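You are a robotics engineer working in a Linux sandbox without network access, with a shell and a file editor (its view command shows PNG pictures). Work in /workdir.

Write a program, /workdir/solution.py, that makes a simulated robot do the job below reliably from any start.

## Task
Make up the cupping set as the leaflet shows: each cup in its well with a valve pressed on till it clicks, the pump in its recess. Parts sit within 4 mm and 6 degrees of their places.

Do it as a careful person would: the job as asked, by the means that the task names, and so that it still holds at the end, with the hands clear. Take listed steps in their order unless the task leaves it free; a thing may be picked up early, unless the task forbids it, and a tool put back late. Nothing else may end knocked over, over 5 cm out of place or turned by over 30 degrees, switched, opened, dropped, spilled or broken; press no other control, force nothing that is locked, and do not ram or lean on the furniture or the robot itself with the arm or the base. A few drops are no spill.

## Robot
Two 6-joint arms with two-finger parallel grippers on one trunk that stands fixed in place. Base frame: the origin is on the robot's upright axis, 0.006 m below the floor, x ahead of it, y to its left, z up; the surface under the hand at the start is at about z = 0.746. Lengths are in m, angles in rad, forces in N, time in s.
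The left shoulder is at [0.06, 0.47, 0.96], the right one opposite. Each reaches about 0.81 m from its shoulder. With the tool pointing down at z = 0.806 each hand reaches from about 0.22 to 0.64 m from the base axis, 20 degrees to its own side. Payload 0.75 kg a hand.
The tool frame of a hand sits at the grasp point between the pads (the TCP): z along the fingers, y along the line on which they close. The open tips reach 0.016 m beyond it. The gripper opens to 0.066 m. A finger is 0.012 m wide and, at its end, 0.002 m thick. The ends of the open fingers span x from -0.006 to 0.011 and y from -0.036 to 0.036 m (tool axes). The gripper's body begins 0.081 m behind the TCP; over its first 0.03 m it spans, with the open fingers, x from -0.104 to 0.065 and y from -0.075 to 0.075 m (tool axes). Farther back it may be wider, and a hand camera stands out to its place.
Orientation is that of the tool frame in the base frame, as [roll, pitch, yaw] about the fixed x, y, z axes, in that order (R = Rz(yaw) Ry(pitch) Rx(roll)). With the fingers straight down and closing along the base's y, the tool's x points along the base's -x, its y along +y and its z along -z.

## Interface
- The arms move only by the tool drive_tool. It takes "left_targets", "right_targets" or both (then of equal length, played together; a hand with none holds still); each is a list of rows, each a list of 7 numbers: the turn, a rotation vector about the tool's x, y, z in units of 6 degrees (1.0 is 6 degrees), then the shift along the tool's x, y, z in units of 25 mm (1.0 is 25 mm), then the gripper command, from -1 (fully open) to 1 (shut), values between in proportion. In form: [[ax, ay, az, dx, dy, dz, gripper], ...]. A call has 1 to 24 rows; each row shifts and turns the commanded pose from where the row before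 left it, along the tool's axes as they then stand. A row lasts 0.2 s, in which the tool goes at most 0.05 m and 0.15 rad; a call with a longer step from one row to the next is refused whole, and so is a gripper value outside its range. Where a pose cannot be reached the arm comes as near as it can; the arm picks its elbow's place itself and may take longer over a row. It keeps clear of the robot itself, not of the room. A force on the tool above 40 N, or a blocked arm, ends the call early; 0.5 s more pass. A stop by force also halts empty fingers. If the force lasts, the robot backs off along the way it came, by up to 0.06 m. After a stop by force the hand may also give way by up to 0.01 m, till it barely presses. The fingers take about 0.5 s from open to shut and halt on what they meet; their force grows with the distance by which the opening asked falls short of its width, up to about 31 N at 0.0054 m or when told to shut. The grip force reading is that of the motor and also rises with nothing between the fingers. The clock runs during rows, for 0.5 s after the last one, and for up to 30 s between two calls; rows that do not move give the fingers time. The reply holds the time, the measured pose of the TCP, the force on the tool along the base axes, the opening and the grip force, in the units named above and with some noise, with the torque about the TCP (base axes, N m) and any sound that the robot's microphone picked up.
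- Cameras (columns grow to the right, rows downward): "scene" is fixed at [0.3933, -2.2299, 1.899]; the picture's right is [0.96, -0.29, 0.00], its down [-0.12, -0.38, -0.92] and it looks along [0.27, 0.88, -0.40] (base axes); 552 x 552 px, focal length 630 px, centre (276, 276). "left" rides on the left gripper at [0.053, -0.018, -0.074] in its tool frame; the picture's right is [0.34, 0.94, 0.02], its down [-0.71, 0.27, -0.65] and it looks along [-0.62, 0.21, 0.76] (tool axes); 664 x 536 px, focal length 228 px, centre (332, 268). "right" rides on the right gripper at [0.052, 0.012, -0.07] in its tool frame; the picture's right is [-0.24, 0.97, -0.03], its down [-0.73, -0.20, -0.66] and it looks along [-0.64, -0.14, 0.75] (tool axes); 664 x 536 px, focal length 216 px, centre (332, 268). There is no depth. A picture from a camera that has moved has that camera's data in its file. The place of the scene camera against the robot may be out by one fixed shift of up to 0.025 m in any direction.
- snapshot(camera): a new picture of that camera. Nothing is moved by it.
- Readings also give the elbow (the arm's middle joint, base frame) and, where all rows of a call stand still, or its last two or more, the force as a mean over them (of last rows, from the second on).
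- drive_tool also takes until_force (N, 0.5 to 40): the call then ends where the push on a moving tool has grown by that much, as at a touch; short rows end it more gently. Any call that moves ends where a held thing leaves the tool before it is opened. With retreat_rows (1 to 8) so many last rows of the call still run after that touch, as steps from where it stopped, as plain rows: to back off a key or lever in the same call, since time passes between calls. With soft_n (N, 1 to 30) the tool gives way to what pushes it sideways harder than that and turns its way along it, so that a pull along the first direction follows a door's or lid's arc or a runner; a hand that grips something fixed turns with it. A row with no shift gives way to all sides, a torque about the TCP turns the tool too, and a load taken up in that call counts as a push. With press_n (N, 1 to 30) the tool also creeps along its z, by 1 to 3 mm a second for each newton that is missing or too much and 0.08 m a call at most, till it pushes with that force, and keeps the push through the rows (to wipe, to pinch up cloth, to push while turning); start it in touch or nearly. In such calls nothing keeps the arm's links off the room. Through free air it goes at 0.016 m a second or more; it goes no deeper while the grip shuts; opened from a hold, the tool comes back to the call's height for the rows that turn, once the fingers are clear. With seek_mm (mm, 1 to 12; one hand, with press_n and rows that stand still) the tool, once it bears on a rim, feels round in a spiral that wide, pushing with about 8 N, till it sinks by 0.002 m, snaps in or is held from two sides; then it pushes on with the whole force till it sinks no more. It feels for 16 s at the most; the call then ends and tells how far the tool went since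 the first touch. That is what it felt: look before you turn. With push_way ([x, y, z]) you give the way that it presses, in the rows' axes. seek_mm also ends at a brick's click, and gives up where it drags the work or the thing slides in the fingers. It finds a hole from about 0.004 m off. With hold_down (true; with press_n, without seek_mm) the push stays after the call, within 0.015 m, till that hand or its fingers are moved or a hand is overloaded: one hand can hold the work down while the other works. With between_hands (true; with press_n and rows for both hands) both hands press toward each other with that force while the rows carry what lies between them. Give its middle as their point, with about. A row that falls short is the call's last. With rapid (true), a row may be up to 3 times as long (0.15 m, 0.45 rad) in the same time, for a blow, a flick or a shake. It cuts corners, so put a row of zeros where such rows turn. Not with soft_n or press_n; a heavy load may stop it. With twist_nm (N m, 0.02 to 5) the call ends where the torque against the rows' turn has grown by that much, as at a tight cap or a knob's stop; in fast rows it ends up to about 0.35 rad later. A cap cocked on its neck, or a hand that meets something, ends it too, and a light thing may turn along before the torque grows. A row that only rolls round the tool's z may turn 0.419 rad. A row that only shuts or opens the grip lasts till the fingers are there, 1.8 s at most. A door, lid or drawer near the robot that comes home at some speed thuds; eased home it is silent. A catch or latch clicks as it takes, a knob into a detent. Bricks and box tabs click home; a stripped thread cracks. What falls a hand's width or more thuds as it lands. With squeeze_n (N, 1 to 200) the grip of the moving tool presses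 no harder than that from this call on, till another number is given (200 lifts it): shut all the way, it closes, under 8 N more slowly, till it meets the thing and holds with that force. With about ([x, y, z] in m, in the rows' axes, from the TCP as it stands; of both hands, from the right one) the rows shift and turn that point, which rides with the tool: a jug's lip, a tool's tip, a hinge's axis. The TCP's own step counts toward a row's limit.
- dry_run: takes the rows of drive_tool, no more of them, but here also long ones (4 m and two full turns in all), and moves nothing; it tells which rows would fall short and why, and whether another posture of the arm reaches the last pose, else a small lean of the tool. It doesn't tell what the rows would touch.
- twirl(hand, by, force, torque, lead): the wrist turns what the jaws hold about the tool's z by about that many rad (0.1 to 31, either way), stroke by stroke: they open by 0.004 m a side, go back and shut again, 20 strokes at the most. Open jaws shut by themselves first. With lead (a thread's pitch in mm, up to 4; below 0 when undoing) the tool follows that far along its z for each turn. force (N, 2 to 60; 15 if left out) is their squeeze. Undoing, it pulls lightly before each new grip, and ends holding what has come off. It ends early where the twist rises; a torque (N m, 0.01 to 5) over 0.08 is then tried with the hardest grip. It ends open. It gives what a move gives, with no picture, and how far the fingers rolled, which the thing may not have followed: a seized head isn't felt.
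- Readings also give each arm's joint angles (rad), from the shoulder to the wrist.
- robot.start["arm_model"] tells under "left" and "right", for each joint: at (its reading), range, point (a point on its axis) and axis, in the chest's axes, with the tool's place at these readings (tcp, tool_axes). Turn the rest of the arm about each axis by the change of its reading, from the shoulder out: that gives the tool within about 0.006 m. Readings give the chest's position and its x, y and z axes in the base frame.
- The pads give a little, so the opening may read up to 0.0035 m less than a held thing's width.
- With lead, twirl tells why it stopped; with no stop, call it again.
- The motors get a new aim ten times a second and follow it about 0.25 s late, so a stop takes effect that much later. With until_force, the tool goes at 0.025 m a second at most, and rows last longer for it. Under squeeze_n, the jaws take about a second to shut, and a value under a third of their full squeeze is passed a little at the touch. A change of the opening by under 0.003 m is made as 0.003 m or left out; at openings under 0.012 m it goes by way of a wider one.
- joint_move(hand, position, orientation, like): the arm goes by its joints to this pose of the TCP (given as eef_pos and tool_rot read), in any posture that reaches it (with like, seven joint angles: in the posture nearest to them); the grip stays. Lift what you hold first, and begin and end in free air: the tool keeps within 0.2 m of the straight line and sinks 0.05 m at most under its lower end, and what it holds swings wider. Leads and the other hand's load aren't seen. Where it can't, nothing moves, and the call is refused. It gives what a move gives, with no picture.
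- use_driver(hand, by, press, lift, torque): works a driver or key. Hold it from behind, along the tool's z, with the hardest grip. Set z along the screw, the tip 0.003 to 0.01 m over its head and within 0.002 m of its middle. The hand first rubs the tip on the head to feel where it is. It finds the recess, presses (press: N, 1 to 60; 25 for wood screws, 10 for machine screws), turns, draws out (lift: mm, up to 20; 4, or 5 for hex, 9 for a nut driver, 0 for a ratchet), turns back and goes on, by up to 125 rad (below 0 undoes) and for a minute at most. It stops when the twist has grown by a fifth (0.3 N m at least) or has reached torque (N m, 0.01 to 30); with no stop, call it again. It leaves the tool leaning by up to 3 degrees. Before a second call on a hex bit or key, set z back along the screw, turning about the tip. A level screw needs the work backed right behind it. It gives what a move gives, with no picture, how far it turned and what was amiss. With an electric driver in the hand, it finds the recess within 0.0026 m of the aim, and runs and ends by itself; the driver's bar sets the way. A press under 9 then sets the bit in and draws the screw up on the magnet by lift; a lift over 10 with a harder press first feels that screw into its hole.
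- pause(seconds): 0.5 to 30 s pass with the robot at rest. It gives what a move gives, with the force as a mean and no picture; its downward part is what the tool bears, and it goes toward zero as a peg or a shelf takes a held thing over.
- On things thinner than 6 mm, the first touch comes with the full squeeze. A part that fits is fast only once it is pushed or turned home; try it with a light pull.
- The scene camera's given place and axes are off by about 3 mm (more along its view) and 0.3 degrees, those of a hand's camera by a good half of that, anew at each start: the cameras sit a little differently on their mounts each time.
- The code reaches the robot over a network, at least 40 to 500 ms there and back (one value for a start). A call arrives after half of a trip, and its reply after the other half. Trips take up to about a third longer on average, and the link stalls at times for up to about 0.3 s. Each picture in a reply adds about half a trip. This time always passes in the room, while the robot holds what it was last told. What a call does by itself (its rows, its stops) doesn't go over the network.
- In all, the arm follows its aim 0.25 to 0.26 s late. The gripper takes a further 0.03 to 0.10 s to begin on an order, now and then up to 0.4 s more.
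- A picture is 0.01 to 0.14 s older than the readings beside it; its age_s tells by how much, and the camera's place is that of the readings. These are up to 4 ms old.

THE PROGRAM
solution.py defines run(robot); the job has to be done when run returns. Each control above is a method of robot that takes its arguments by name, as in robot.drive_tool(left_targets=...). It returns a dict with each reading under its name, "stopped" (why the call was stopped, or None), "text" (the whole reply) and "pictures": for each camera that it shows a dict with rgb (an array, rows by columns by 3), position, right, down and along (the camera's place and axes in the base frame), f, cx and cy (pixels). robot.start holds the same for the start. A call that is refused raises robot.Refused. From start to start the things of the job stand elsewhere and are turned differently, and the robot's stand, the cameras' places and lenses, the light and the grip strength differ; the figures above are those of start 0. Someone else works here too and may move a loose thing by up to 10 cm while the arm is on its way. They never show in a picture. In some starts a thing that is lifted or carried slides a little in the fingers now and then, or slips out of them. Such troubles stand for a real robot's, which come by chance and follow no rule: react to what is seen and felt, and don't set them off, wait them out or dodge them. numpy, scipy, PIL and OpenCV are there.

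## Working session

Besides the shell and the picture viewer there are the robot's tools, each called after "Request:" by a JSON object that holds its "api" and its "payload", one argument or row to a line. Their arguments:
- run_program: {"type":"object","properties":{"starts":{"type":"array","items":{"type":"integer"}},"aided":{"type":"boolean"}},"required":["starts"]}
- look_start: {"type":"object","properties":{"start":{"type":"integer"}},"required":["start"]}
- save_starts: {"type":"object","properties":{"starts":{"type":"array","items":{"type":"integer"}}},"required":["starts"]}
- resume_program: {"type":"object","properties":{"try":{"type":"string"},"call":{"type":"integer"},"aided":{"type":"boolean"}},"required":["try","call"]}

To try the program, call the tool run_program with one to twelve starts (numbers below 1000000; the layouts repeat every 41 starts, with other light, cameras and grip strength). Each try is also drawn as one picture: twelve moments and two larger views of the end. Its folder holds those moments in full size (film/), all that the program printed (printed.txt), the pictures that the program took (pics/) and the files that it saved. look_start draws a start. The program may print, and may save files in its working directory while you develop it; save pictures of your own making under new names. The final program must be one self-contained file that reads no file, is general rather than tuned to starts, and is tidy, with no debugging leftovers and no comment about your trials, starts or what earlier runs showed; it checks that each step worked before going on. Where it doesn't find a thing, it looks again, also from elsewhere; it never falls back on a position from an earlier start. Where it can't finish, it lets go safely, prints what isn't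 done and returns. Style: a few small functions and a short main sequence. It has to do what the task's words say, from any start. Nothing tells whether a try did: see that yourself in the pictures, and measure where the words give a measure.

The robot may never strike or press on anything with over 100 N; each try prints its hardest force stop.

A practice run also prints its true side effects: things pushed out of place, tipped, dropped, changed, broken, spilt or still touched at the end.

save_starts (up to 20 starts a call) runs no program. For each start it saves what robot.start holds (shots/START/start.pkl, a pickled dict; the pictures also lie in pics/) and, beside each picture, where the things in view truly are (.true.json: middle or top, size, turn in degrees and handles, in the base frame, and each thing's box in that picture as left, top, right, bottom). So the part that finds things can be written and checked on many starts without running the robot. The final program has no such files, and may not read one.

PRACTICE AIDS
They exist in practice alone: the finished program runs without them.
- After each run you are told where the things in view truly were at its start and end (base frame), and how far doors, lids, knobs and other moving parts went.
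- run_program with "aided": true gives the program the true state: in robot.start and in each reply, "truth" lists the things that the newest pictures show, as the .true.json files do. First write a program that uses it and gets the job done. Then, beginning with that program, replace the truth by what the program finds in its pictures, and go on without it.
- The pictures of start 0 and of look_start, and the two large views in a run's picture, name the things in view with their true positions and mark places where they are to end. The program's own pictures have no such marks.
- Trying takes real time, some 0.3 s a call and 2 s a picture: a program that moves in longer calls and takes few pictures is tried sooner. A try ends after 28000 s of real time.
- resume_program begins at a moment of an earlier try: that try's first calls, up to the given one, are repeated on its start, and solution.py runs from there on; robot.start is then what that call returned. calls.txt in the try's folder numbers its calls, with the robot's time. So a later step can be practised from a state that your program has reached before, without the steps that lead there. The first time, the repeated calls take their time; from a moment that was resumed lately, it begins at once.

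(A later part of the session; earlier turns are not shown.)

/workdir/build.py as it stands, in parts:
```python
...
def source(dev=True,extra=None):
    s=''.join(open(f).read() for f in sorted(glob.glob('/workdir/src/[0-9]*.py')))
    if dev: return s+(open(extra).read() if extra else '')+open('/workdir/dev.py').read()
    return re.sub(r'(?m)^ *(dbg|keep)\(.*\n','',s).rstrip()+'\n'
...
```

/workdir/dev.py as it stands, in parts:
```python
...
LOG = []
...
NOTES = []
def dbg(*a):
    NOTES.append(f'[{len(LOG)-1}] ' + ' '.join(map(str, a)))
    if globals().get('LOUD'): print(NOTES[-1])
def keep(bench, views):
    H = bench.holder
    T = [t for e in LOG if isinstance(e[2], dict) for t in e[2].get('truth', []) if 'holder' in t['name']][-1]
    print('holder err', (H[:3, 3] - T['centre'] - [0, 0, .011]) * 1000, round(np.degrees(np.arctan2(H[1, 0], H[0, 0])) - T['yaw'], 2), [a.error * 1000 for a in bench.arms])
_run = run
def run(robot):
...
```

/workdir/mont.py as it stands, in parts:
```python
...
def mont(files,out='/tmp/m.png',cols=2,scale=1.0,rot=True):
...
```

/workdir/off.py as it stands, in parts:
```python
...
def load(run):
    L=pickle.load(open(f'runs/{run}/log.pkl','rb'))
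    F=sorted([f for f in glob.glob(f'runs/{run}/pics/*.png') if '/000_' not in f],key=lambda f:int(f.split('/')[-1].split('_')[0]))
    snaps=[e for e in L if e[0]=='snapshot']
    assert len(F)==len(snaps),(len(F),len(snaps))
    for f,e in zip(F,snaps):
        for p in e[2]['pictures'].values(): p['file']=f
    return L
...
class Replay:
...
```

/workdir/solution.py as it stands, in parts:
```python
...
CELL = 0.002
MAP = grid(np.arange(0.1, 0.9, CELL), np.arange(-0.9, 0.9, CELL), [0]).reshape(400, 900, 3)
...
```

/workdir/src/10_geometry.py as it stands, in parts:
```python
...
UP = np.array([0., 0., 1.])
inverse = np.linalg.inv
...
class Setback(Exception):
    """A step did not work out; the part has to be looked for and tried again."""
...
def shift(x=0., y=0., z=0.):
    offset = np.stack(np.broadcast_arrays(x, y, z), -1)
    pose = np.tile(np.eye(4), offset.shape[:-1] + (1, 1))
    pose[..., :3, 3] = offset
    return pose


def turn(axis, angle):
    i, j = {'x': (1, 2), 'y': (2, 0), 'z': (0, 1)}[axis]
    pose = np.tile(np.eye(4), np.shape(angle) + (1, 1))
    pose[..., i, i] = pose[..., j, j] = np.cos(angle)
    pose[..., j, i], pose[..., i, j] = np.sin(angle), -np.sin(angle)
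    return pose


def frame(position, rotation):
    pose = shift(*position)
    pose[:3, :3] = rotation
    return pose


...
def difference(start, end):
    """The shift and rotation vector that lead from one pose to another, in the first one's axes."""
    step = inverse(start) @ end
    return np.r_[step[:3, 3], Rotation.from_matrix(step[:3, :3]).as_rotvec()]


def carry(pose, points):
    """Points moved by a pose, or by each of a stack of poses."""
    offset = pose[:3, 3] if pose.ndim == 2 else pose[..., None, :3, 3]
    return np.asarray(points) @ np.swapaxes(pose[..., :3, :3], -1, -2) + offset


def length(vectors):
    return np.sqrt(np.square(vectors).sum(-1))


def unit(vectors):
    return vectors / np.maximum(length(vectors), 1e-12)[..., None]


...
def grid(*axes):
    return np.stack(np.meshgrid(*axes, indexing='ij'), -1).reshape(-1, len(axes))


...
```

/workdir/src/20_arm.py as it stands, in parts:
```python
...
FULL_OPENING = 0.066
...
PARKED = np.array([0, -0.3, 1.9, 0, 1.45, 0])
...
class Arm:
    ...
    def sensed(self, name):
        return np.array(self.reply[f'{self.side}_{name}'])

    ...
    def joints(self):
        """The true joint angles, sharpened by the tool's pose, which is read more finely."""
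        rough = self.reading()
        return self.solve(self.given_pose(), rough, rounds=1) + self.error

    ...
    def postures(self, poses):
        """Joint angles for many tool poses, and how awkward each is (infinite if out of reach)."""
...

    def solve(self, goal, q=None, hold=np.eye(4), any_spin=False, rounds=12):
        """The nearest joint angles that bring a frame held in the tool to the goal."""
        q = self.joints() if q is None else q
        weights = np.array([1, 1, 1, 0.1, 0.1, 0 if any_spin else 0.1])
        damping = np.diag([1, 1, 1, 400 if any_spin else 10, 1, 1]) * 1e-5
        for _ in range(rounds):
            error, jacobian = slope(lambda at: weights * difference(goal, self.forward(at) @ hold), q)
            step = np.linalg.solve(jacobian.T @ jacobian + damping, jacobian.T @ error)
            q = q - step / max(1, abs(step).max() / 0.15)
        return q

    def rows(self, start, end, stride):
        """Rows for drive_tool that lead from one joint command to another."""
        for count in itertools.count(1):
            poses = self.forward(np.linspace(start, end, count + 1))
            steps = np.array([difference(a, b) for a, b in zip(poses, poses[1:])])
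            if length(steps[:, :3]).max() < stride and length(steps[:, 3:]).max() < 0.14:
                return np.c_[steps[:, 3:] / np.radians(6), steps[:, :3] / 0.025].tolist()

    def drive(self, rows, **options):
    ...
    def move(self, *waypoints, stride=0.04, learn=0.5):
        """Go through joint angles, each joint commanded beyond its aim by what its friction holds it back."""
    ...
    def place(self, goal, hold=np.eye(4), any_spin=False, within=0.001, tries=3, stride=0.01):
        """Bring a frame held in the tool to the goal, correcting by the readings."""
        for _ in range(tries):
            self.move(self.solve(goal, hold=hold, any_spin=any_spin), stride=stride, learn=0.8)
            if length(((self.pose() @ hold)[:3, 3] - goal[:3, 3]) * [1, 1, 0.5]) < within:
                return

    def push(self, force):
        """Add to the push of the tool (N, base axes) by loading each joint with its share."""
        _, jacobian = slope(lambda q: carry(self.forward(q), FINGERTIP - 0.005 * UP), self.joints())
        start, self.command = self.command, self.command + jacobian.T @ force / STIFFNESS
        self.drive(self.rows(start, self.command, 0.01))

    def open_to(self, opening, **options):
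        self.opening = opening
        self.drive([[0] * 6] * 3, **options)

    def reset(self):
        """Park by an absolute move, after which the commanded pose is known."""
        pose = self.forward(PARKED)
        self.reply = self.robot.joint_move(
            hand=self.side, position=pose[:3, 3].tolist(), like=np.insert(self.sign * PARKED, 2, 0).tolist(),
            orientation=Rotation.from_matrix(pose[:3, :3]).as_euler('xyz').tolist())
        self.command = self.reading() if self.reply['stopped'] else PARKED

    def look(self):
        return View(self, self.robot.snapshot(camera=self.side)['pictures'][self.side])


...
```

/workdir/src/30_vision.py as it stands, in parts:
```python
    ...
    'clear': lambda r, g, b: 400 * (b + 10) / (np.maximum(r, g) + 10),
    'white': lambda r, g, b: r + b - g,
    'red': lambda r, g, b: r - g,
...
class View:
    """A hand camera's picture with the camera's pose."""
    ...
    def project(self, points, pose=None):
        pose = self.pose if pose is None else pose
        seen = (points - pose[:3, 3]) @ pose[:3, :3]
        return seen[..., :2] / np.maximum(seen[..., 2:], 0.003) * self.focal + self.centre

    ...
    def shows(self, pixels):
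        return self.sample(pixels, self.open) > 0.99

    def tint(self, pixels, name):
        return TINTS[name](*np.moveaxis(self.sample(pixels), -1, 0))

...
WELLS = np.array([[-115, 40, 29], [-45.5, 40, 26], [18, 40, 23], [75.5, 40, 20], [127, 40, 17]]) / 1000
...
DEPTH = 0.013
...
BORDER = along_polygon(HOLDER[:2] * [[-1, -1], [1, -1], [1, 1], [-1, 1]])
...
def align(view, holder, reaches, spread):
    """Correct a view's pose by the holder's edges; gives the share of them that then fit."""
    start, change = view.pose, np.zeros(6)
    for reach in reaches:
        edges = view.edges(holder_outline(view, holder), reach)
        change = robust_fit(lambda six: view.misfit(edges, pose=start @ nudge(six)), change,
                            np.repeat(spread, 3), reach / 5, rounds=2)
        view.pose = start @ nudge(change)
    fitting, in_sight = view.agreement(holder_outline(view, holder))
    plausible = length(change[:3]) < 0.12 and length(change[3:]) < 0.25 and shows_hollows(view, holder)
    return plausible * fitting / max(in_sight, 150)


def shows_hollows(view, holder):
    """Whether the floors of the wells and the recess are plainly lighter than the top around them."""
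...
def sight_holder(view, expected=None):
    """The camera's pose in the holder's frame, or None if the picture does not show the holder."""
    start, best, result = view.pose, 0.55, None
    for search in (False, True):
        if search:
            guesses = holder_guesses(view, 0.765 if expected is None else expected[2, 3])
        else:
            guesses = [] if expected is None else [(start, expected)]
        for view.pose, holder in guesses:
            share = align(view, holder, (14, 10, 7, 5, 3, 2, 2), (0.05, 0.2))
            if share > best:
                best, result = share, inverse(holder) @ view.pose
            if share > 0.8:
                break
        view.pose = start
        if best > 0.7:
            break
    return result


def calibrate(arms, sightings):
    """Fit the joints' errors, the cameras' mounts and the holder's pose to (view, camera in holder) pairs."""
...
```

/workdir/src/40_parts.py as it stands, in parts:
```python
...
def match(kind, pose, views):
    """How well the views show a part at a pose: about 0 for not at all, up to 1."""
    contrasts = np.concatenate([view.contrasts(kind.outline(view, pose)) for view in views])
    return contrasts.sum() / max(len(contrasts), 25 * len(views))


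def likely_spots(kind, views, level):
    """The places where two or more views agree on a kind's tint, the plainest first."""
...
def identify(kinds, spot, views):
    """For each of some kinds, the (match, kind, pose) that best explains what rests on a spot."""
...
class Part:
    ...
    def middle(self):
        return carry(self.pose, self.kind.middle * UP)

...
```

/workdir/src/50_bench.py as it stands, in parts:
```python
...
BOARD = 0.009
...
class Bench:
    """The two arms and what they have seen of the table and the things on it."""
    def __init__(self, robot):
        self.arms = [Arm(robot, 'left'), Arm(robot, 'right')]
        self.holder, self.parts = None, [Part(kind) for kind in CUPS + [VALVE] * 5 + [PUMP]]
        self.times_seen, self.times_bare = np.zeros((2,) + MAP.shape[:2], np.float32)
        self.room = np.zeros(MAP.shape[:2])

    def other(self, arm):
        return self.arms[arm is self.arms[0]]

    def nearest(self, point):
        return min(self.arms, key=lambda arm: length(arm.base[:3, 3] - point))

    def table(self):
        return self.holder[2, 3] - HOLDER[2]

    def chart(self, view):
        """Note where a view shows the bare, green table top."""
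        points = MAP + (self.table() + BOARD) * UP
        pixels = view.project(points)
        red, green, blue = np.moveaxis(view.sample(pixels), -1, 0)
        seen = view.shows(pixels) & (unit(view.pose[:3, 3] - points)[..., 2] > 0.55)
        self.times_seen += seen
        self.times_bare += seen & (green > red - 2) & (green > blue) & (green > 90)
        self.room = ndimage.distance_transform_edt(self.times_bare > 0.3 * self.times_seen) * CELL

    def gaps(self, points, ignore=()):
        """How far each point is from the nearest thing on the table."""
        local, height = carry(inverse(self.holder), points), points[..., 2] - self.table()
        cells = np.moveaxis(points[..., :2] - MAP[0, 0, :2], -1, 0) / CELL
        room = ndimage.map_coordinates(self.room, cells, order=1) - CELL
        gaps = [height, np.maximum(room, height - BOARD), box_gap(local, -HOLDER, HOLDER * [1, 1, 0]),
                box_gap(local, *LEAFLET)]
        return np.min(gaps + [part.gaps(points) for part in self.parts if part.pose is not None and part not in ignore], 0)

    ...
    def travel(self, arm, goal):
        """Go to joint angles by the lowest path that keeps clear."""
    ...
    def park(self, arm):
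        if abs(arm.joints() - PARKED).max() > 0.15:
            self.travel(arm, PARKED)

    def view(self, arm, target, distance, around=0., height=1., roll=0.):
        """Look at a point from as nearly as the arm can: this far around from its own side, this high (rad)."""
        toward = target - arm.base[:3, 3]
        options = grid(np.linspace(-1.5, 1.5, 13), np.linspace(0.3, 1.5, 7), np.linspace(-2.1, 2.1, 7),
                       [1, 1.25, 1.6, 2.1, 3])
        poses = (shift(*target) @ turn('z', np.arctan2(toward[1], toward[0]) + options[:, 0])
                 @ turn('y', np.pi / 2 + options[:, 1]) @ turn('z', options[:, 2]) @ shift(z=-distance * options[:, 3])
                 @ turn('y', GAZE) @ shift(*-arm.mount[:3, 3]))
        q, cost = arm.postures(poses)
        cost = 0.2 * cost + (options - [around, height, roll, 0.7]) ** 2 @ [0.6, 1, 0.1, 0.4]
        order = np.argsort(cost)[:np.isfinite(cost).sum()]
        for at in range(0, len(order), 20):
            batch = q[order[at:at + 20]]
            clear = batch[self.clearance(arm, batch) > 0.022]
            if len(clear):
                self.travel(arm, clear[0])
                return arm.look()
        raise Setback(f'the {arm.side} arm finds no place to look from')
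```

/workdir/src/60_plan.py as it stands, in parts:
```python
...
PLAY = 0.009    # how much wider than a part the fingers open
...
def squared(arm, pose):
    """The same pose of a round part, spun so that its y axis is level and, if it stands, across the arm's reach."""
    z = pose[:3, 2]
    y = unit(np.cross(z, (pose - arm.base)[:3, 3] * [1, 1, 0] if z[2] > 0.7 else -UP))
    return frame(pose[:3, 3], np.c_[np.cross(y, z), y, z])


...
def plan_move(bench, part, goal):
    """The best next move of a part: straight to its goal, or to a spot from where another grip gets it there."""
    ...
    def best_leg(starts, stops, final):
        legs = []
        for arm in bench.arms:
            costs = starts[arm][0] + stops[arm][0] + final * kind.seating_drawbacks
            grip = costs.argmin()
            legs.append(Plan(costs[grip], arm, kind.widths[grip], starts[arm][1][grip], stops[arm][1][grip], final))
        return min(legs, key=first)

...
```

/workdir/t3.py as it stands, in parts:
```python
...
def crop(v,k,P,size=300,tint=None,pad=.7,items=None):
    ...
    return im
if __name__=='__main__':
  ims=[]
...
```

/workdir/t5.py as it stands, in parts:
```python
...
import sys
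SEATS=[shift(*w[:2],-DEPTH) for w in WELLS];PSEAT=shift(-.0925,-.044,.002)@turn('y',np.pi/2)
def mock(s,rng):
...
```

```bash
cd /workdir && python3 - <<'EOF'
p='/workdir/src/60_plan.py';s=open(p).read()
s=s.replace("final * kind.seating_drawbacks","(kind.seating_drawbacks if final else 0)");open(p,'w').write(s)
p='/workdir/t5.py';s=open(p).read()
s=s.replace("-.044,.002)","-.044,.008)");open(p,'w').write(s)
p='/workdir/src/30_vision.py';s=open(p).read()
s=s.replace('''    plausible = length(change[:3]) < 0.12 and length(change[3:]) < 0.25 and shows_hollows(view, holder)
    return plausible * fitting''','''    return (length(change[:3]) < 0.12 and length(change[3:]) < 0.25) * fitting''')
s=s.replace("(0.05, 0.2))\n","(0.05, 0.2)) * shows_hollows(view, holder)\n")
open(p,'w').write(s)
EOF
cat > src/70_find.py <<'EOF'
# ---------------------------------------------------------------- finding things

PLAIN = 0.7    # the match from which a part counts as seen


def find_holder(bench):
    """Locate the holder and calibrate both arms on it."""
    sightings = []

    def sighted(view):
        seen_from = sight_holder(view, bench.holder)
        if seen_from is not None:
            sightings.append((view, seen_from))
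            bench.holder = calibrate(bench.arms, sightings)
        return seen_from is not None

    for swing, finder in itertools.product((0.8, 0.25, 1.2, -0.3), bench.arms):
        finder.move(PARKED + [swing * finder.sign[0], 0.15, -0.2, 0, -0.35, 0])
        if sighted(finder.look()):
            break
        finder.move(PARKED)
    else:
        raise Setback('the holder is not in sight')
    for arm in (finder, bench.other(finder)):
        bench.park(bench.other(arm))
        for wish in ((0, 0.9, 0), (-0.75, 1.1, 1.4), (0, 1.5, 0), (0.75, 1.1, -1.4), (0.5, 0.7, 0), (-0.75, 0.7, 0)):
            sighted(bench.view(arm, bench.holder[:3, 3], 0.3, *wish))
    for view, seen_from in sightings:
        view.pose = bench.holder @ seen_from
    for arm in bench.arms:
        bench.learn_green([view for view, _ in sightings if view.arm is arm])
    dbg('holder', len(sightings), bench.holder[:3, 3] * 1000, [arm.error * 1000 for arm in bench.arms])


def recognise(bench, parts, views):
    """Give each of some parts of one family the pose in which the views show it, or None."""
    kinds, level, options = list(dict.fromkeys(part.kind for part in parts)), bench.table() + BOARD, []
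    for part in parts:
        part.pose = None
    spots = likely_spots(kinds[len(kinds) // 2], views, level)
    for spot in spots[bench.gaps(spots + 0.006 * UP) > 0][:len(parts) + 3]:
        options += identify(kinds, np.r_[spot[:2], level - 0.003], views)
    for score, kind, pose in sorted(options, key=first, reverse=True):
        waiting = [part for part in parts if part.kind is kind and part.pose is None]
        if score > PLAIN and waiting and bench.gaps(carry(pose, [kind.middle * UP])) > 0.003:
            waiting[0].pose = pose
            dbg('found', kind.name, round(score, 2), pose[:3, 3] * 1000, pose[:3, 2].round(2).tolist())


def seek(bench, families, near):
    """Look for families of parts, first near a point and then ever farther from it."""
    targets = carry(bench.holder, grid(np.arange(-0.5, 0.6, 0.15), [-0.17, 0, 0.14], [0]))
    targets, views = np.vstack([near, targets[np.argsort(length(targets - near))]]), []
    for target in targets[:12]:
        arm = bench.nearest(target)
        bench.park(bench.other(arm))
        views += [bench.view(arm, target, 0.27, around, 1.1, -around) for around in (-1, 1)]
        for parts in families:
            if any(part.pose is None for part in parts):
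                recognise(bench, parts, views)
        if all(part.pose is not None for parts in families for part in parts):
            return


def refine(part, views, slack):
    """Update a part's pose from close views; it is lost if they do not show it."""
    pose = fit(part.kind, part.pose, views, slack)
    scores = [match(part.kind, pose, chosen) for chosen in (views, views[-1:])]
    dbg('refine', part.kind.name, np.round(scores, 2).tolist(), (pose - part.pose)[:3, 3] * 1000, pose[:3, 2].round(2).tolist())
    keep('refine', part.kind, pose, views)
    part.pose = pose if min(scores) > 0.5 else None
    if part.pose is None:
        raise Setback(f'the {part.kind.name} is no longer where it was')
    if pose[2, 2] > 0.992:
        part.pose = fit(part.kind, shift(*pose[:3, 3]), views, 0.002, (0.01, 0.01, 1e-4))


EOF
cat > src/80_job.py <<'EOF'
# ---------------------------------------------------------------- handling

HOVER = shift(z=0.05)


def pick(bench, part, plan):
    """Take a part with the planned grip, after a last look at it from above."""
    arm, kind, before = plan.arm, part.kind, squared(plan.arm, part.pose)
    bench.park(bench.other(arm))
    views = [bench.view(arm, part.middle(), 0.15 + 0.5 * kind.height, around, 1.1, -around) for around in (-1, 1)]
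    refine(part, views, 0.008)
    bench.travel(arm, arm.posture(HOVER @ plan.pick))
    refine(part, views + [arm.look()], 0.003)
    tool = squared(arm, part.pose) @ inverse(before) @ plan.pick
    arm.opening = plan.width + PLAY
    arm.place(shift(z=0.012 + kind.radius) @ tool, tries=2, stride=0.02)
    arm.place(tool, tries=2)
    dbg('at pick', difference(tool, arm.pose()) * 1000, arm.sensed('force'))
    arm.open_to(0, squeeze_n=kind.squeeze)
    dbg('shut', arm.sensed('opening') * 1000, plan.width * 1000, arm.sensed('grasp_force'), difference(tool, arm.pose()) * 1000)
    arm.part, arm.hold, part.pose = part, inverse(tool) @ squared(arm, part.pose), None
    arm.move(arm.solve(HOVER @ tool), stride=0.015)
    if not -0.005 < arm.sensed('opening') - plan.width < 0.004:
        raise Setback(f'the {kind.name} is not in the fingers')


def release(arm, pose):
    """Let go of a part that has got to a pose, and lift the hand off it."""
    part, arm.part = arm.part, None
    arm.open_to(float(arm.sensed('opening')) + PLAY + 0.002)
    part.pose = pose
    arm.move(arm.solve(shift(z=0.035 + part.kind.radius) @ arm.pose()), stride=0.015)
    arm.opening = FULL_OPENING


def set_down(bench, plan):
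    """Put the held part on a free spot."""
    arm = plan.arm
    bench.travel(arm, arm.posture(shift(z=0.025) @ plan.place))
    arm.place(plan.place, tries=2)
    dbg('set down', difference(plan.place, arm.pose()) * 1000, arm.sensed('force'), arm.sensed('opening'))
    release(arm, arm.pose() @ arm.hold)


def measure(bench, arm, cup=None):
    """Look with both cameras; update how the part is held, and give the correction from the arm's frame to the bench's."""
    views = [arm.look(), bench.other(arm).look()]
    raw, kind = views[0].pose, arm.part.kind
    raws = [v.pose for v in views]
    shares = [align(view, bench.holder, (8, 5, 3, 2), (0.001, 0.002)) for view in views]
    correction = views[0].pose @ inverse(raw)
    if cup:
        cup.pose = fit(cup.kind, cup.pose, views, 0.003, (0.004, 0.002, 0.02))
        dbg('cup', match(cup.kind, cup.pose, views), (inverse(bench.holder) @ cup.pose)[:3, 3] * 1000)
        keep('cup', cup.kind, cup.pose, views)
    expected = correction @ arm.pose() @ arm.hold
    pose = fit(kind, expected, views, 0.004, (0.01, 0.01, 0.3))
    dbg('measure', np.round(shares, 2).tolist(), [(v.pose @ inverse(r) @ pose - pose)[:3, 3] * 1000 for v, r in zip(views, raws)], [round(match(kind, pose, [v]), 2) for v in views], 'in hand', (pose - expected)[:3, 3] * 1000, np.degrees(pose[:3, 2] - expected[:3, 2]))
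    keep('held', kind, pose, views)
    arm.hold = inverse(correction @ arm.pose()) @ pose
    return correction


def seat(bench, plan, goal, cup=None):
    """Lower the held part into its place."""
    arm, kind = plan.arm, plan.arm.part.kind
    depth = 0.0095 if kind is VALVE else DEPTH
    bench.travel(arm, arm.posture(shift(z=depth + 0.02) @ plan.place))
    arm.place(shift(z=depth + 0.008) @ plan.place, tries=1)
    bench.view(bench.other(arm), carry(goal, kind.middle * UP), 0.15 + 0.4 * kind.height, 0, 0.5)
    goal = plan.place @ arm.hold
    for height in (depth + 0.003, depth + 0.002):
        aim = inverse(measure(bench, arm, cup)) @ (frame(carry(cup.pose, 0.0546 * UP), goal[:3, :3]) if cup else goal)
        dbg('off', (arm.pose() @ arm.hold - aim)[:3, 3] * 1000)
        arm.place(shift(z=height) @ aim, arm.hold, kind is not PUMP, within=0.0003)
        dbg('placed', (arm.pose() @ arm.hold - aim)[:3, 3] * 1000, arm.joints().round(2).tolist())
    for height in (depth - 0.004, 0):
        arm.place(shift(z=height) @ aim, arm.hold, kind is not PUMP, tries=1, stride=0.003)
        dbg('lowered', (arm.pose() @ arm.hold - aim)[:3, 3] * 1000, arm.sensed('force'), sounds(arm))
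    measure(bench, arm, cup)
    if cup:
        start = arm.command
        for _ in range(8):
            arm.push(-4 * UP)
            dbg('pushed', (arm.pose() @ arm.hold - aim)[:3, 3] * 1000, arm.sensed('force'), sounds(arm))
            if 'click' in arm.reply['text']:
                break
        arm.drive(arm.rows(arm.command, start, 0.01))
        arm.command = start
        measure(bench, arm, cup)
    release(arm, goal)
    bench.park(bench.other(arm))


def transfer(bench, part, goal, cup=None):
    for _ in range(3):
        plan = plan_move(bench, part, goal)
        dbg('PLAN', part.kind.name, round(plan.cost, 2), plan.arm.side, plan.final, 'tilts', [round(np.degrees(np.arccos(-t[2, 2])) * -np.sign(t[2, 0])) for t in (plan.pick, plan.place)])
        if not np.isfinite(plan.cost):
            raise Setback(f'there is no way to grip the {part.kind.name}')
        pick(bench, part, plan)
        if plan.final:
            return seat(bench, plan, goal, cup)
        set_down(bench, plan)


def run(robot):
    bench = Bench(robot)
    for arm in bench.arms:
        arm.reset()
    find_holder(bench)
    cups, valves, pump = bench.parts[:5], bench.parts[5:10], bench.parts[10]
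    seek(bench, [valves, [pump]], carry(bench.holder, [0.33, 0, 0]))
    seek(bench, [cups], carry(bench.holder, [-0.32, 0, 0]))
    seats = [bench.holder @ shift(*well[:2], -DEPTH) for well in WELLS]
    order = sorted(range(5), key=lambda i: -length((seats[i] - bench.nearest(seats[i][:3, 3]).base)[:3, 3]))
    for i in order:
        transfer(bench, cups[i], seats[i])
    for i in order:
        transfer(bench, valves[i], cups[i].pose @ shift(z=0.0546), cups[i])
    transfer(bench, pump, bench.holder @ shift(-0.0925, -0.044, 0.008) @ turn('y', np.pi / 2))
    for arm in bench.arms:
        bench.park(arm)
EOF
rm src/70_job.py
python3 - <<'EOF'
p='/workdir/src/50_bench.py';s=open(p).read()
a=s.index("    def chart(self");b=s.index("    def gaps(self")
s=s[:a]+'''    def learn_green(self, views):
        """Settle what counts as the table's green for one camera: halfway between it and the holder's wood."""
        border, outward = BORDER
        shades = []
        for view, offset in itertools.product(views, (-0.006, 0.035)):
            pixels = view.project(carry(self.holder, (border + offset * outward)[abs(outward[:, 1]) > 0.5]))
            shades.append(view.tint(pixels, 'green')[view.shows(pixels)])
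        for view in views:
            self.green[view.arm] = np.mean([np.median(np.concatenate(shades[side::2])) for side in (0, 1)]) + 0.04
            self.chart(view)

    def chart(self, view):
        """Note where a view shows the bare table top."""
        points = MAP + (self.table() + BOARD) * UP
        pixels = view.project(points)
        steepness = unit(view.pose[:3, 3] - points)[..., 2]
        weight = view.shows(pixels) * (steepness > 0.55) * (steepness / length(view.pose[:3, 3] - points)) ** 4
        self.seen += weight
        self.bare += weight * (view.tint(pixels, 'green') > self.green[view.arm]) * (view.tint(pixels, 'light') > 50)
        self.room = ndimage.distance_transform_edt(self.bare > 0.3 * self.seen) * CELL

'''+s[b:]
s=s.replace("self.times_seen, self.times_bare = np.zeros((2,) + MAP.shape[:2], np.float32)\n        self.room = np.zeros(MAP.shape[:2])","self.seen, self.bare, self.room = np.zeros((3,) + MAP.shape[:2])\n        self.green = {}")
s=s.replace("                return arm.look()\n","                view = arm.look()\n                if arm in self.green:\n                    self.chart(view)\n                return view\n")
open(p,'w').write(s)
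p='/workdir/src/30_vision.py';s=open(p).read()
s=s.replace("    'white':","    'green': lambda r, g, b: np.log((g + 5) / (r + 5)),\n    'white':");open(p,'w').write(s)
p='/workdir/src/20_arm.py';s=open(p).read()
s=s.replace("    def solve(self",'''    def posture(self, pose):
        return self.postures(pose)[0]

    def solve(self''');open(p,'w').write(s)
p='/workdir/dev.py';s=open(p).read()
a=s.index("def keep(");b=s.index("_run = run")
s=s[:a]+'''KEPT = []
def keep(tag, kind, pose, views):
    if globals().get('KEEP'): KEPT.append((len(LOG) - 1, tag, kind, pose, [(v, v.pose) for v in views]))
def sounds(arm):
    return {k: v for k, v in arm.reply.items() if v and not k.startswith(('left_', 'right_', 'chest', 'time', 'text', 'pictures'))}
'''+s[b:]
open(p,'w').write(s)
EOF
python3 build.py dev && python3 -c "import solution" && export OMP_NUM_THREADS=1 OPENBLAS_NUM_THREADS=1 && python3 t5.py 12 7 0
```

```text
12 9 sm l 0.0 t35 | sl l* 0.3 t14 | me l 0.0 t21 | la l 0.0 t21 | br l 0.0 t21 | va_ r* 2.0 t15 | va_ r 1.0 t70 | va_ r*E 4.4 t0 d0.50 | va r* 0.3 t-7 | va l 1.0 t49 | pu_ r* 0.5 t-1
7 10 me l 0.2 t49 | la l 0.3 t28 | sm l* 0.3 t14 | br l 0.0 t21 | sl l* 0.3 t14 | va_ r* 1.0 t-8 | va_ r*E 4.3 t-0 d0.47 | va_ r* 1.6 t1 | va_ r* 1.0 t-1 | va_ r 1.0 t70 | pu_ r 1.2 t-20
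0 8 sl_ l* 2.2 t56 | sm l 0.0 t28 | me l 0.0 t21 | la l 0.0 t21 | br l 0.0 t21 | va_ r 0.8 t70 | va_ r* 0.9 t-1 | va_ r* 1.0 t-1 | va_ r* 2.2 t13 | va l 0.6 t42 | pu_ r* 0.7 t-10
```

Request:
{"api": "run_program", "payload": {
  "starts": [12],
  "aided": true
}}

```text
start 12: the program ran to its end; ended at 631 s after 342 calls; force stops 0; side effects: none; picture: runs/009_start12/film.png
truly, at the start (base frame, m): cupping holder middle [0.506, 0.072, 0.759], turned -89.0 degrees; broad vacuum cup middle [0.501, 0.363, 0.789], turned -31.0 degrees; large vacuum cup middle [0.446, 0.42, 0.789], turned -83.0 degrees; medium vacuum cup middle [0.507, 0.451, 0.789], turned -156.0 degrees; small vacuum cup middle [0.522, 0.272, 0.789], turned 179.0 degrees; slim vacuum cup middle [0.423, 0.481, 0.789], turned -33.0 degrees; hand pump middle [0.513, -0.244, 0.772], turned -80.0 degrees; red valve middle [0.445, -0.144, 0.768], turned 92.0 degrees; red valve middle [0.446, -0.192, 0.768], turned 92.0 degrees; red valve middle [0.551, -0.346, 0.765], turned 54.0 degrees; red valve middle [0.555, -0.123, 0.765], turned -170.0 degrees; red valve middle [0.502, -0.382, 0.756], turned -84.0 degrees; vacuum cup board middle [0.475, 0.386, 0.752], turned -88.0 degrees; valve board middle [0.496, -0.238, 0.752], turned -88.0 degrees
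truly, at the end (base frame, m): cupping holder middle [0.506, 0.072, 0.759], turned -89.0 degrees; broad vacuum cup middle [0.547, 0.187, 0.788], turned -44.0 degrees; large vacuum cup middle [0.545, 0.119, 0.788], turned -111.0 degrees; medium vacuum cup middle [0.548, 0.054, 0.788], turned 168.0 degrees; small vacuum cup middle [0.548, -0.003, 0.788], turned 158.0 degrees; slim vacuum cup middle [0.548, -0.053, 0.788], turned -112.0 degrees; hand pump middle [0.513, -0.244, 0.772], turned -80.0 degrees; red valve middle [0.445, -0.144, 0.768], turned 92.0 degrees; red valve middle [0.446, -0.192, 0.768], turned 92.0 degrees; red valve middle [0.553, -0.347, 0.765], turned -35.0 degrees; red valve middle [0.548, -0.003, 0.822], turned -136.0 degrees; red valve middle [0.502, -0.382, 0.756], turned -84.0 degrees; valve board middle [0.496, -0.238, 0.752], turned -88.0 degrees; vacuum cup board middle [0.475, 0.386, 0.752], turned -88.0 degrees; cupping set leaflet middle [0.919, 0.127, 0.88], turned -82.0 degrees
Traceback (most recent call last):
  File "solution.py", line 1120, in run
    _run(Recorder(robot))
    ~~~~^^^^^^^^^^^^^^^^^
  File "solution.py", line 1083, in run
    transfer(bench, valves[i], cups[i].pose @ shift(z=0.0546), cups[i])
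    ~~~~~~~~^^^^^^^^^^^^^^^^^^^^^^^^^^^^^^^^^^^^^^^^^^^^^^^^^^^^^^^^^^^
  File "solution.py", line 1060, in transfer
    plan = plan_move(bench, part, goal)
  File "solution.py", line 863, in plan_move
    picks = {arm: grip_costs(bench, arm, part, part.pose) for arm in bench.arms}
                  ~~~~~~~~~~^^^^^^^^^^^^^^^^^^^^^^^^^^^^^
  File "solution.py", line 835, in grip_costs
    tools = squared(arm, pose) @ kind.spins @ kind.grips[:, None]
            ~~~~~~~^^^^^^^^^^^
  File "solution.py", line 827, in squared
    z = pose[:3, 2]
        ~~~~^^^^^^^
TypeError: 'NoneType' object is not subscriptable
cpu 37 calls 343
```

```bash
cd /workdir && sed 's/array//g; s/  */ /g' runs/009_start12/notes.txt > /tmp/n.txt; head -32 /tmp/n.txt; echo ...; tail -38 /tmp/n.txt
```

```text
[30] holder 13 [504. 72.2 771.4] [([ 2.8, -3.5, 3.7, -10.7, 4.1, 22.7]), ([-29.9, -9.2, 3.8, 73.7, 35.5, -85.6])]
[35] found valve 0.97 [ 441.4 -191.9 758.8] [-0.0, 0.01, 1.0]
[35] found pump 0.84 [ 492.5 -151.5 771.9] [0.17, -0.99, 0.02]
[41] found valve 0.99 [ 439.6 -140. 757.4] [0.04, -0.12, 0.99]
[41] found valve 0.99 [ 560.4 -117.6 765.8] [-0.85, -0.46, 0.24]
[41] found valve 0.96 [ 441.4 -191.8 758.7] [-0.0, -0.0, 1.0]
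[46] found valve 0.99 [ 441.6 -191.9 758.4] [-0.01, 0.02, 1.0]
[46] found valve 0.98 [ 440.5 -143.6 758.7] [-0.0, 0.0, 1.0]
[46] found valve 0.94 [ 562.4 -121.2 768.5] [-0.98, -0.18, 0.0]
[52] found valve 0.99 [ 441.6 -191.9 758.4] [-0.01, 0.02, 1.0]
[52] found valve 0.98 [ 440.5 -143.6 758.7] [-0.0, 0.0, 1.0]
[52] found valve 0.94 [ 538.5 -355.8 768.8] [0.59, 0.81, 0.02]
[52] found valve 0.94 [ 562.4 -121.2 768.5] [-0.98, -0.18, 0.0]
[57] found valve 0.98 [ 440.4 -143.9 758.5] [0.0, 0.02, 1.0]
[57] found valve 0.97 [ 441.4 -192.2 758.3] [-0.0, 0.03, 1.0]
[57] found valve 0.94 [ 538.5 -355.8 768.8] [0.59, 0.81, 0.02]
[57] found valve 0.91 [ 562.4 -121.5 768.5] [-0.99, -0.17, -0.02]
[63] found valve 0.98 [ 440.4 -143.9 758.5] [0.0, 0.02, 1.0]
[63] found valve 0.97 [ 441.4 -192.2 758.3] [-0.0, 0.03, 1.0]
[63] found valve 0.94 [ 538.6 -355.8 768.7] [0.58, 0.81, 0.03]
[63] found valve 0.91 [ 562.4 -121.5 768.5] [-0.99, -0.17, -0.02]
[68] found valve 0.98 [ 440.4 -143.9 758.5] [0.0, 0.02, 1.0]
[68] found valve 0.97 [ 441.4 -192.2 758.3] [-0.0, 0.03, 1.0]
[68] found valve 0.94 [ 538.6 -355.8 768.7] [0.58, 0.81, 0.03]
[68] found valve 0.91 [ 562.4 -121.5 768.4] [-0.98, -0.17, -0.01]
[74] found valve 0.98 [ 440.4 -143.9 758.5] [0.0, 0.02, 1.0]
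[74] found valve 0.97 [ 441.4 -192.2 758.3] [-0.0, 0.03, 1.0]
[74] found valve 0.94 [ 538.6 -355.8 768.7] [0.58, 0.81, 0.03]
[74] found valve 0.91 [ 562.4 -121.5 768.5] [-0.98, -0.17, -0.01]
[79] found valve 0.99 [ 440.4 -143.9 757.9] [0.0, 0.01, 1.0]
[79] found valve 0.97 [ 441.4 -192.2 758.3] [-0.0, 0.03, 1.0]
[79] found valve 0.94 [ 538.6 -355.8 768.7] [0.58, 0.81, 0.03]
...
[272] at pick [ 0.6 -2.1 0.4 8. -1.3 1.6] [ 4.1 -0.6 -0.4]
[273] shut 53.1 52.0 11.8 [ 0.6 -2.6 0.5 5.1 -1.2 7.2]
[280] measure [0.6, 0.74] [([-0.1, -0.4, -0.1]), ([-1.9, 1.4, 0.9])] [np.float64(0.55), np.float64(0.55)] in hand [0.9 0.3 0.8] [-0.1 -0.6 -0. ]
[280] off [ 0. 1.5 20.1]
[283] placed [-1.3 -0. 14.7] [-0.53, 0.68, 1.46, 0.01, 0.64, -0.05]
[285] measure [0.52, 0.71] [([ 0. , -0.4, 0.1]), ([-1.9, 1.5, 1. ])] [np.float64(0.56), np.float64(0.46)] in hand [-1. 0.7 -0.2] [-0.2 -0.1 0. ]
[285] off [-2.1 0.7 14.8]
[288] placed [ 0.7 0.8 14.1] [-0.53, 0.68, 1.45, 0.01, 0.64, -0.06]
[289] lowered [-1.4 0.4 7.6] [0.2 0.1 0.9] {"left joints allow a turn about the tool's z of": [3.142, -2.967]}
[290] lowered [0.5 0.5 1.1] [0.4 0.4 0.4] {"left joints allow a turn about the tool's z of": [3.142, -2.967]}
[292] measure [0.45, 0.7] [([ 0.1, -0.2, -0.2]), ([-2. , 1.5, 0.9])] [np.float64(0.32), np.float64(0.26)] in hand [-0.3 -0.6 0.7] [ 0.1 0.3 -0. ]
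[295] PLAN valve 0.67 right True tilts [-29, 63]
[301] refine valve [0.9, 0.9] [ 1. 0.5 -0.7] [-0.98, -0.18, -0.02]
[303] refine valve [0.91, 0.93] [-0.4 -0.2 -0.1] [-0.99, -0.17, -0.01]
[307] at pick [-1.1 1.6 0.3 -4.3 -3.4 4.6] [0.8 0.5 1.1]
[308] shut 15.6 16.8 32.7 [-1.2 1.7 0.4 -6.8 -3.6 0.4]
[316] cup 0.24059864800730996 [ 76.4 40.2 -13.4]
[316] measure [0.66, 0.64] [([0.1, 1.2, 0.2]), ([-1.1, -1.1, 1.4])] [np.float64(0.71), np.float64(0.78)] in hand [-0.4 -0.8 0. ] [-2.7 -2.8 -0.1]
[316] off [-0.9 -0.6 16.3]
[319] placed [ 0.7 -0.3 12.7] [0.77, 0.8, 1.42, 0.07, -0.11, -0.1]
[321] cup 0.18737266739127162 [ 76.8 40.2 -13.3]
[321] measure [0.65, 0.63] [([ 0.7, 0.8, -0.1]), ([-1.1, -1.1, 1.4])] [np.float64(0.75), np.float64(0.76)] in hand [-0.1 -0.2 0.1] [-0.1 0.7 -0. ]
[321] off [ 1. -0.8 12.3]
[324] placed [ 0.3 -0.7 10.5] [0.77, 0.8, 1.43, 0.03, -0.13, -0.03]
[325] lowered [ 0.7 -0.3 7.1] [-3.4 -2.2 1.3] {"right joints allow a turn about the tool's z of": [2.967, -3.142]}
[326] lowered [1.3 1. 1.6] [-2.3 -2.8 1.7] {"right joints allow a turn about the tool's z of": [2.967, -3.142]}
[328] cup 0.11379445055745936 [ 77.5 40.1 -12.6]
[328] measure [0.67, 0.62] [([0.4, 0.6, 0.3]), ([-1.1, -1.2, 1.4])] [np.float64(0.74), np.float64(0.78)] in hand [-0.1 -0.1 -0.5] [ 2. 0.2 -0. ]
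[329] pushed [1. 1. 1.] [-0.8 -1.2 3.2] {"right joints allow a turn about the tool's z of": [2.967, -3.142]}
[330] pushed [1.1 1. 0.8] [-0.7 -2.1 5.8] {"right joints allow a turn about the tool's z of": [2.967, -3.142]}
[331] pushed [1.2 0.6 0.5] [-1.6 -2.6 10.1] {"right joints allow a turn about the tool's z of": [2.967, -3.142]}
[332] pushed [1.3 0.7 0.5] [-0.8 0. 10.9] {"right joints allow a turn about the tool's z of": [2.967, -3.142]}
[333] pushed [1.2 0.5 0.3] [-0.8 -0.1 15.1] {"right joints allow a turn about the tool's z of": [2.967, -3.142]}
[334] pushed [1.3 0.6 0.3] [ 1.1 0. 15.3] {"right joints allow a turn about the tool's z of": [2.967, -3.142]}
[335] pushed [ 1.2 0.2 -0.1] [ 3.3 1.1 19.5] {"right joints allow a turn about the tool's z of": [2.967, -3.142]}
[336] pushed [ 1.1 -0.2 -1. ] [ 3.4 2.1 23.9] {"right joints allow a turn about the tool's z of": [3.142, -3.142], 'heard': 'snap'}
[339] cup 0.20183198023171098 [ 76.3 41.6 -13.5]
[339] measure [0.65, 0.65] [([0.1, 0.7, 0. ]), ([-1.1, -1.2, 1.4])] [np.float64(0.77), np.float64(0.8)] in hand [0.7 0.4 0.6] [-3. -1.8 -0. ]
```

```bash
cd /workdir && cat > rp.py <<'EOF'
import sys,off
from t3 import *
def replay(run_,stop=None,loud=False):
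    off.KEEP=True;off.LOUD=loud;off.LOG.clear();off.KEPT.clear();off.NOTES.clear();L=load(run_)
    init=View.__init__
    def ini(s,arm,p): init(s,arm,p);s.rgb=p['rgb']
    View.__init__=ini
    try: off.run(Replay(L,stop))
    except End as e: print('end',e)
    View.__init__=init
    return L
def show(lo,hi,tags=None,size=330,cols=5,pad=.9):
    ims=[]
    for i,tag,k,P,W in off.KEPT:
        if lo<=i<=hi and (not tags or tag in tags):
            for v,pose in W:
                v.pose=pose;im=crop(v,k,P,size,pad=pad*(1.6 if k is VALVE else .8));cv2.putText(im,f'{i} {tag} {v.arm.side}',(3,14),0,.5,(255,0,0),1);ims.append(im)
    mont(ims,cols=cols)
if __name__=='__main__':
    lo,hi=int(sys.argv[2]),int(sys.argv[3]);replay(sys.argv[1],hi)
    print('\n'.join(n for n in off.NOTES if lo<=int(n[1:n.index(']')])<=hi and len(sys.argv)>5))
    show(lo,hi,sys.argv[4].split(',') if len(sys.argv)>4 and sys.argv[4]!='-' else None)
EOF
python3 rp.py 009_start12 215 342 held
```

```text
Traceback (most recent call last):
  File "<string>", line 1120, in run
  File "<string>", line 1083, in run
  File "<string>", line 1060, in transfer
  File "<string>", line 863, in plan_move
  File "<string>", line 835, in grip_costs
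  File "<string>", line 827, in squared
TypeError: 'NoneType' object is not subscriptable
cpu 36 calls 343
```

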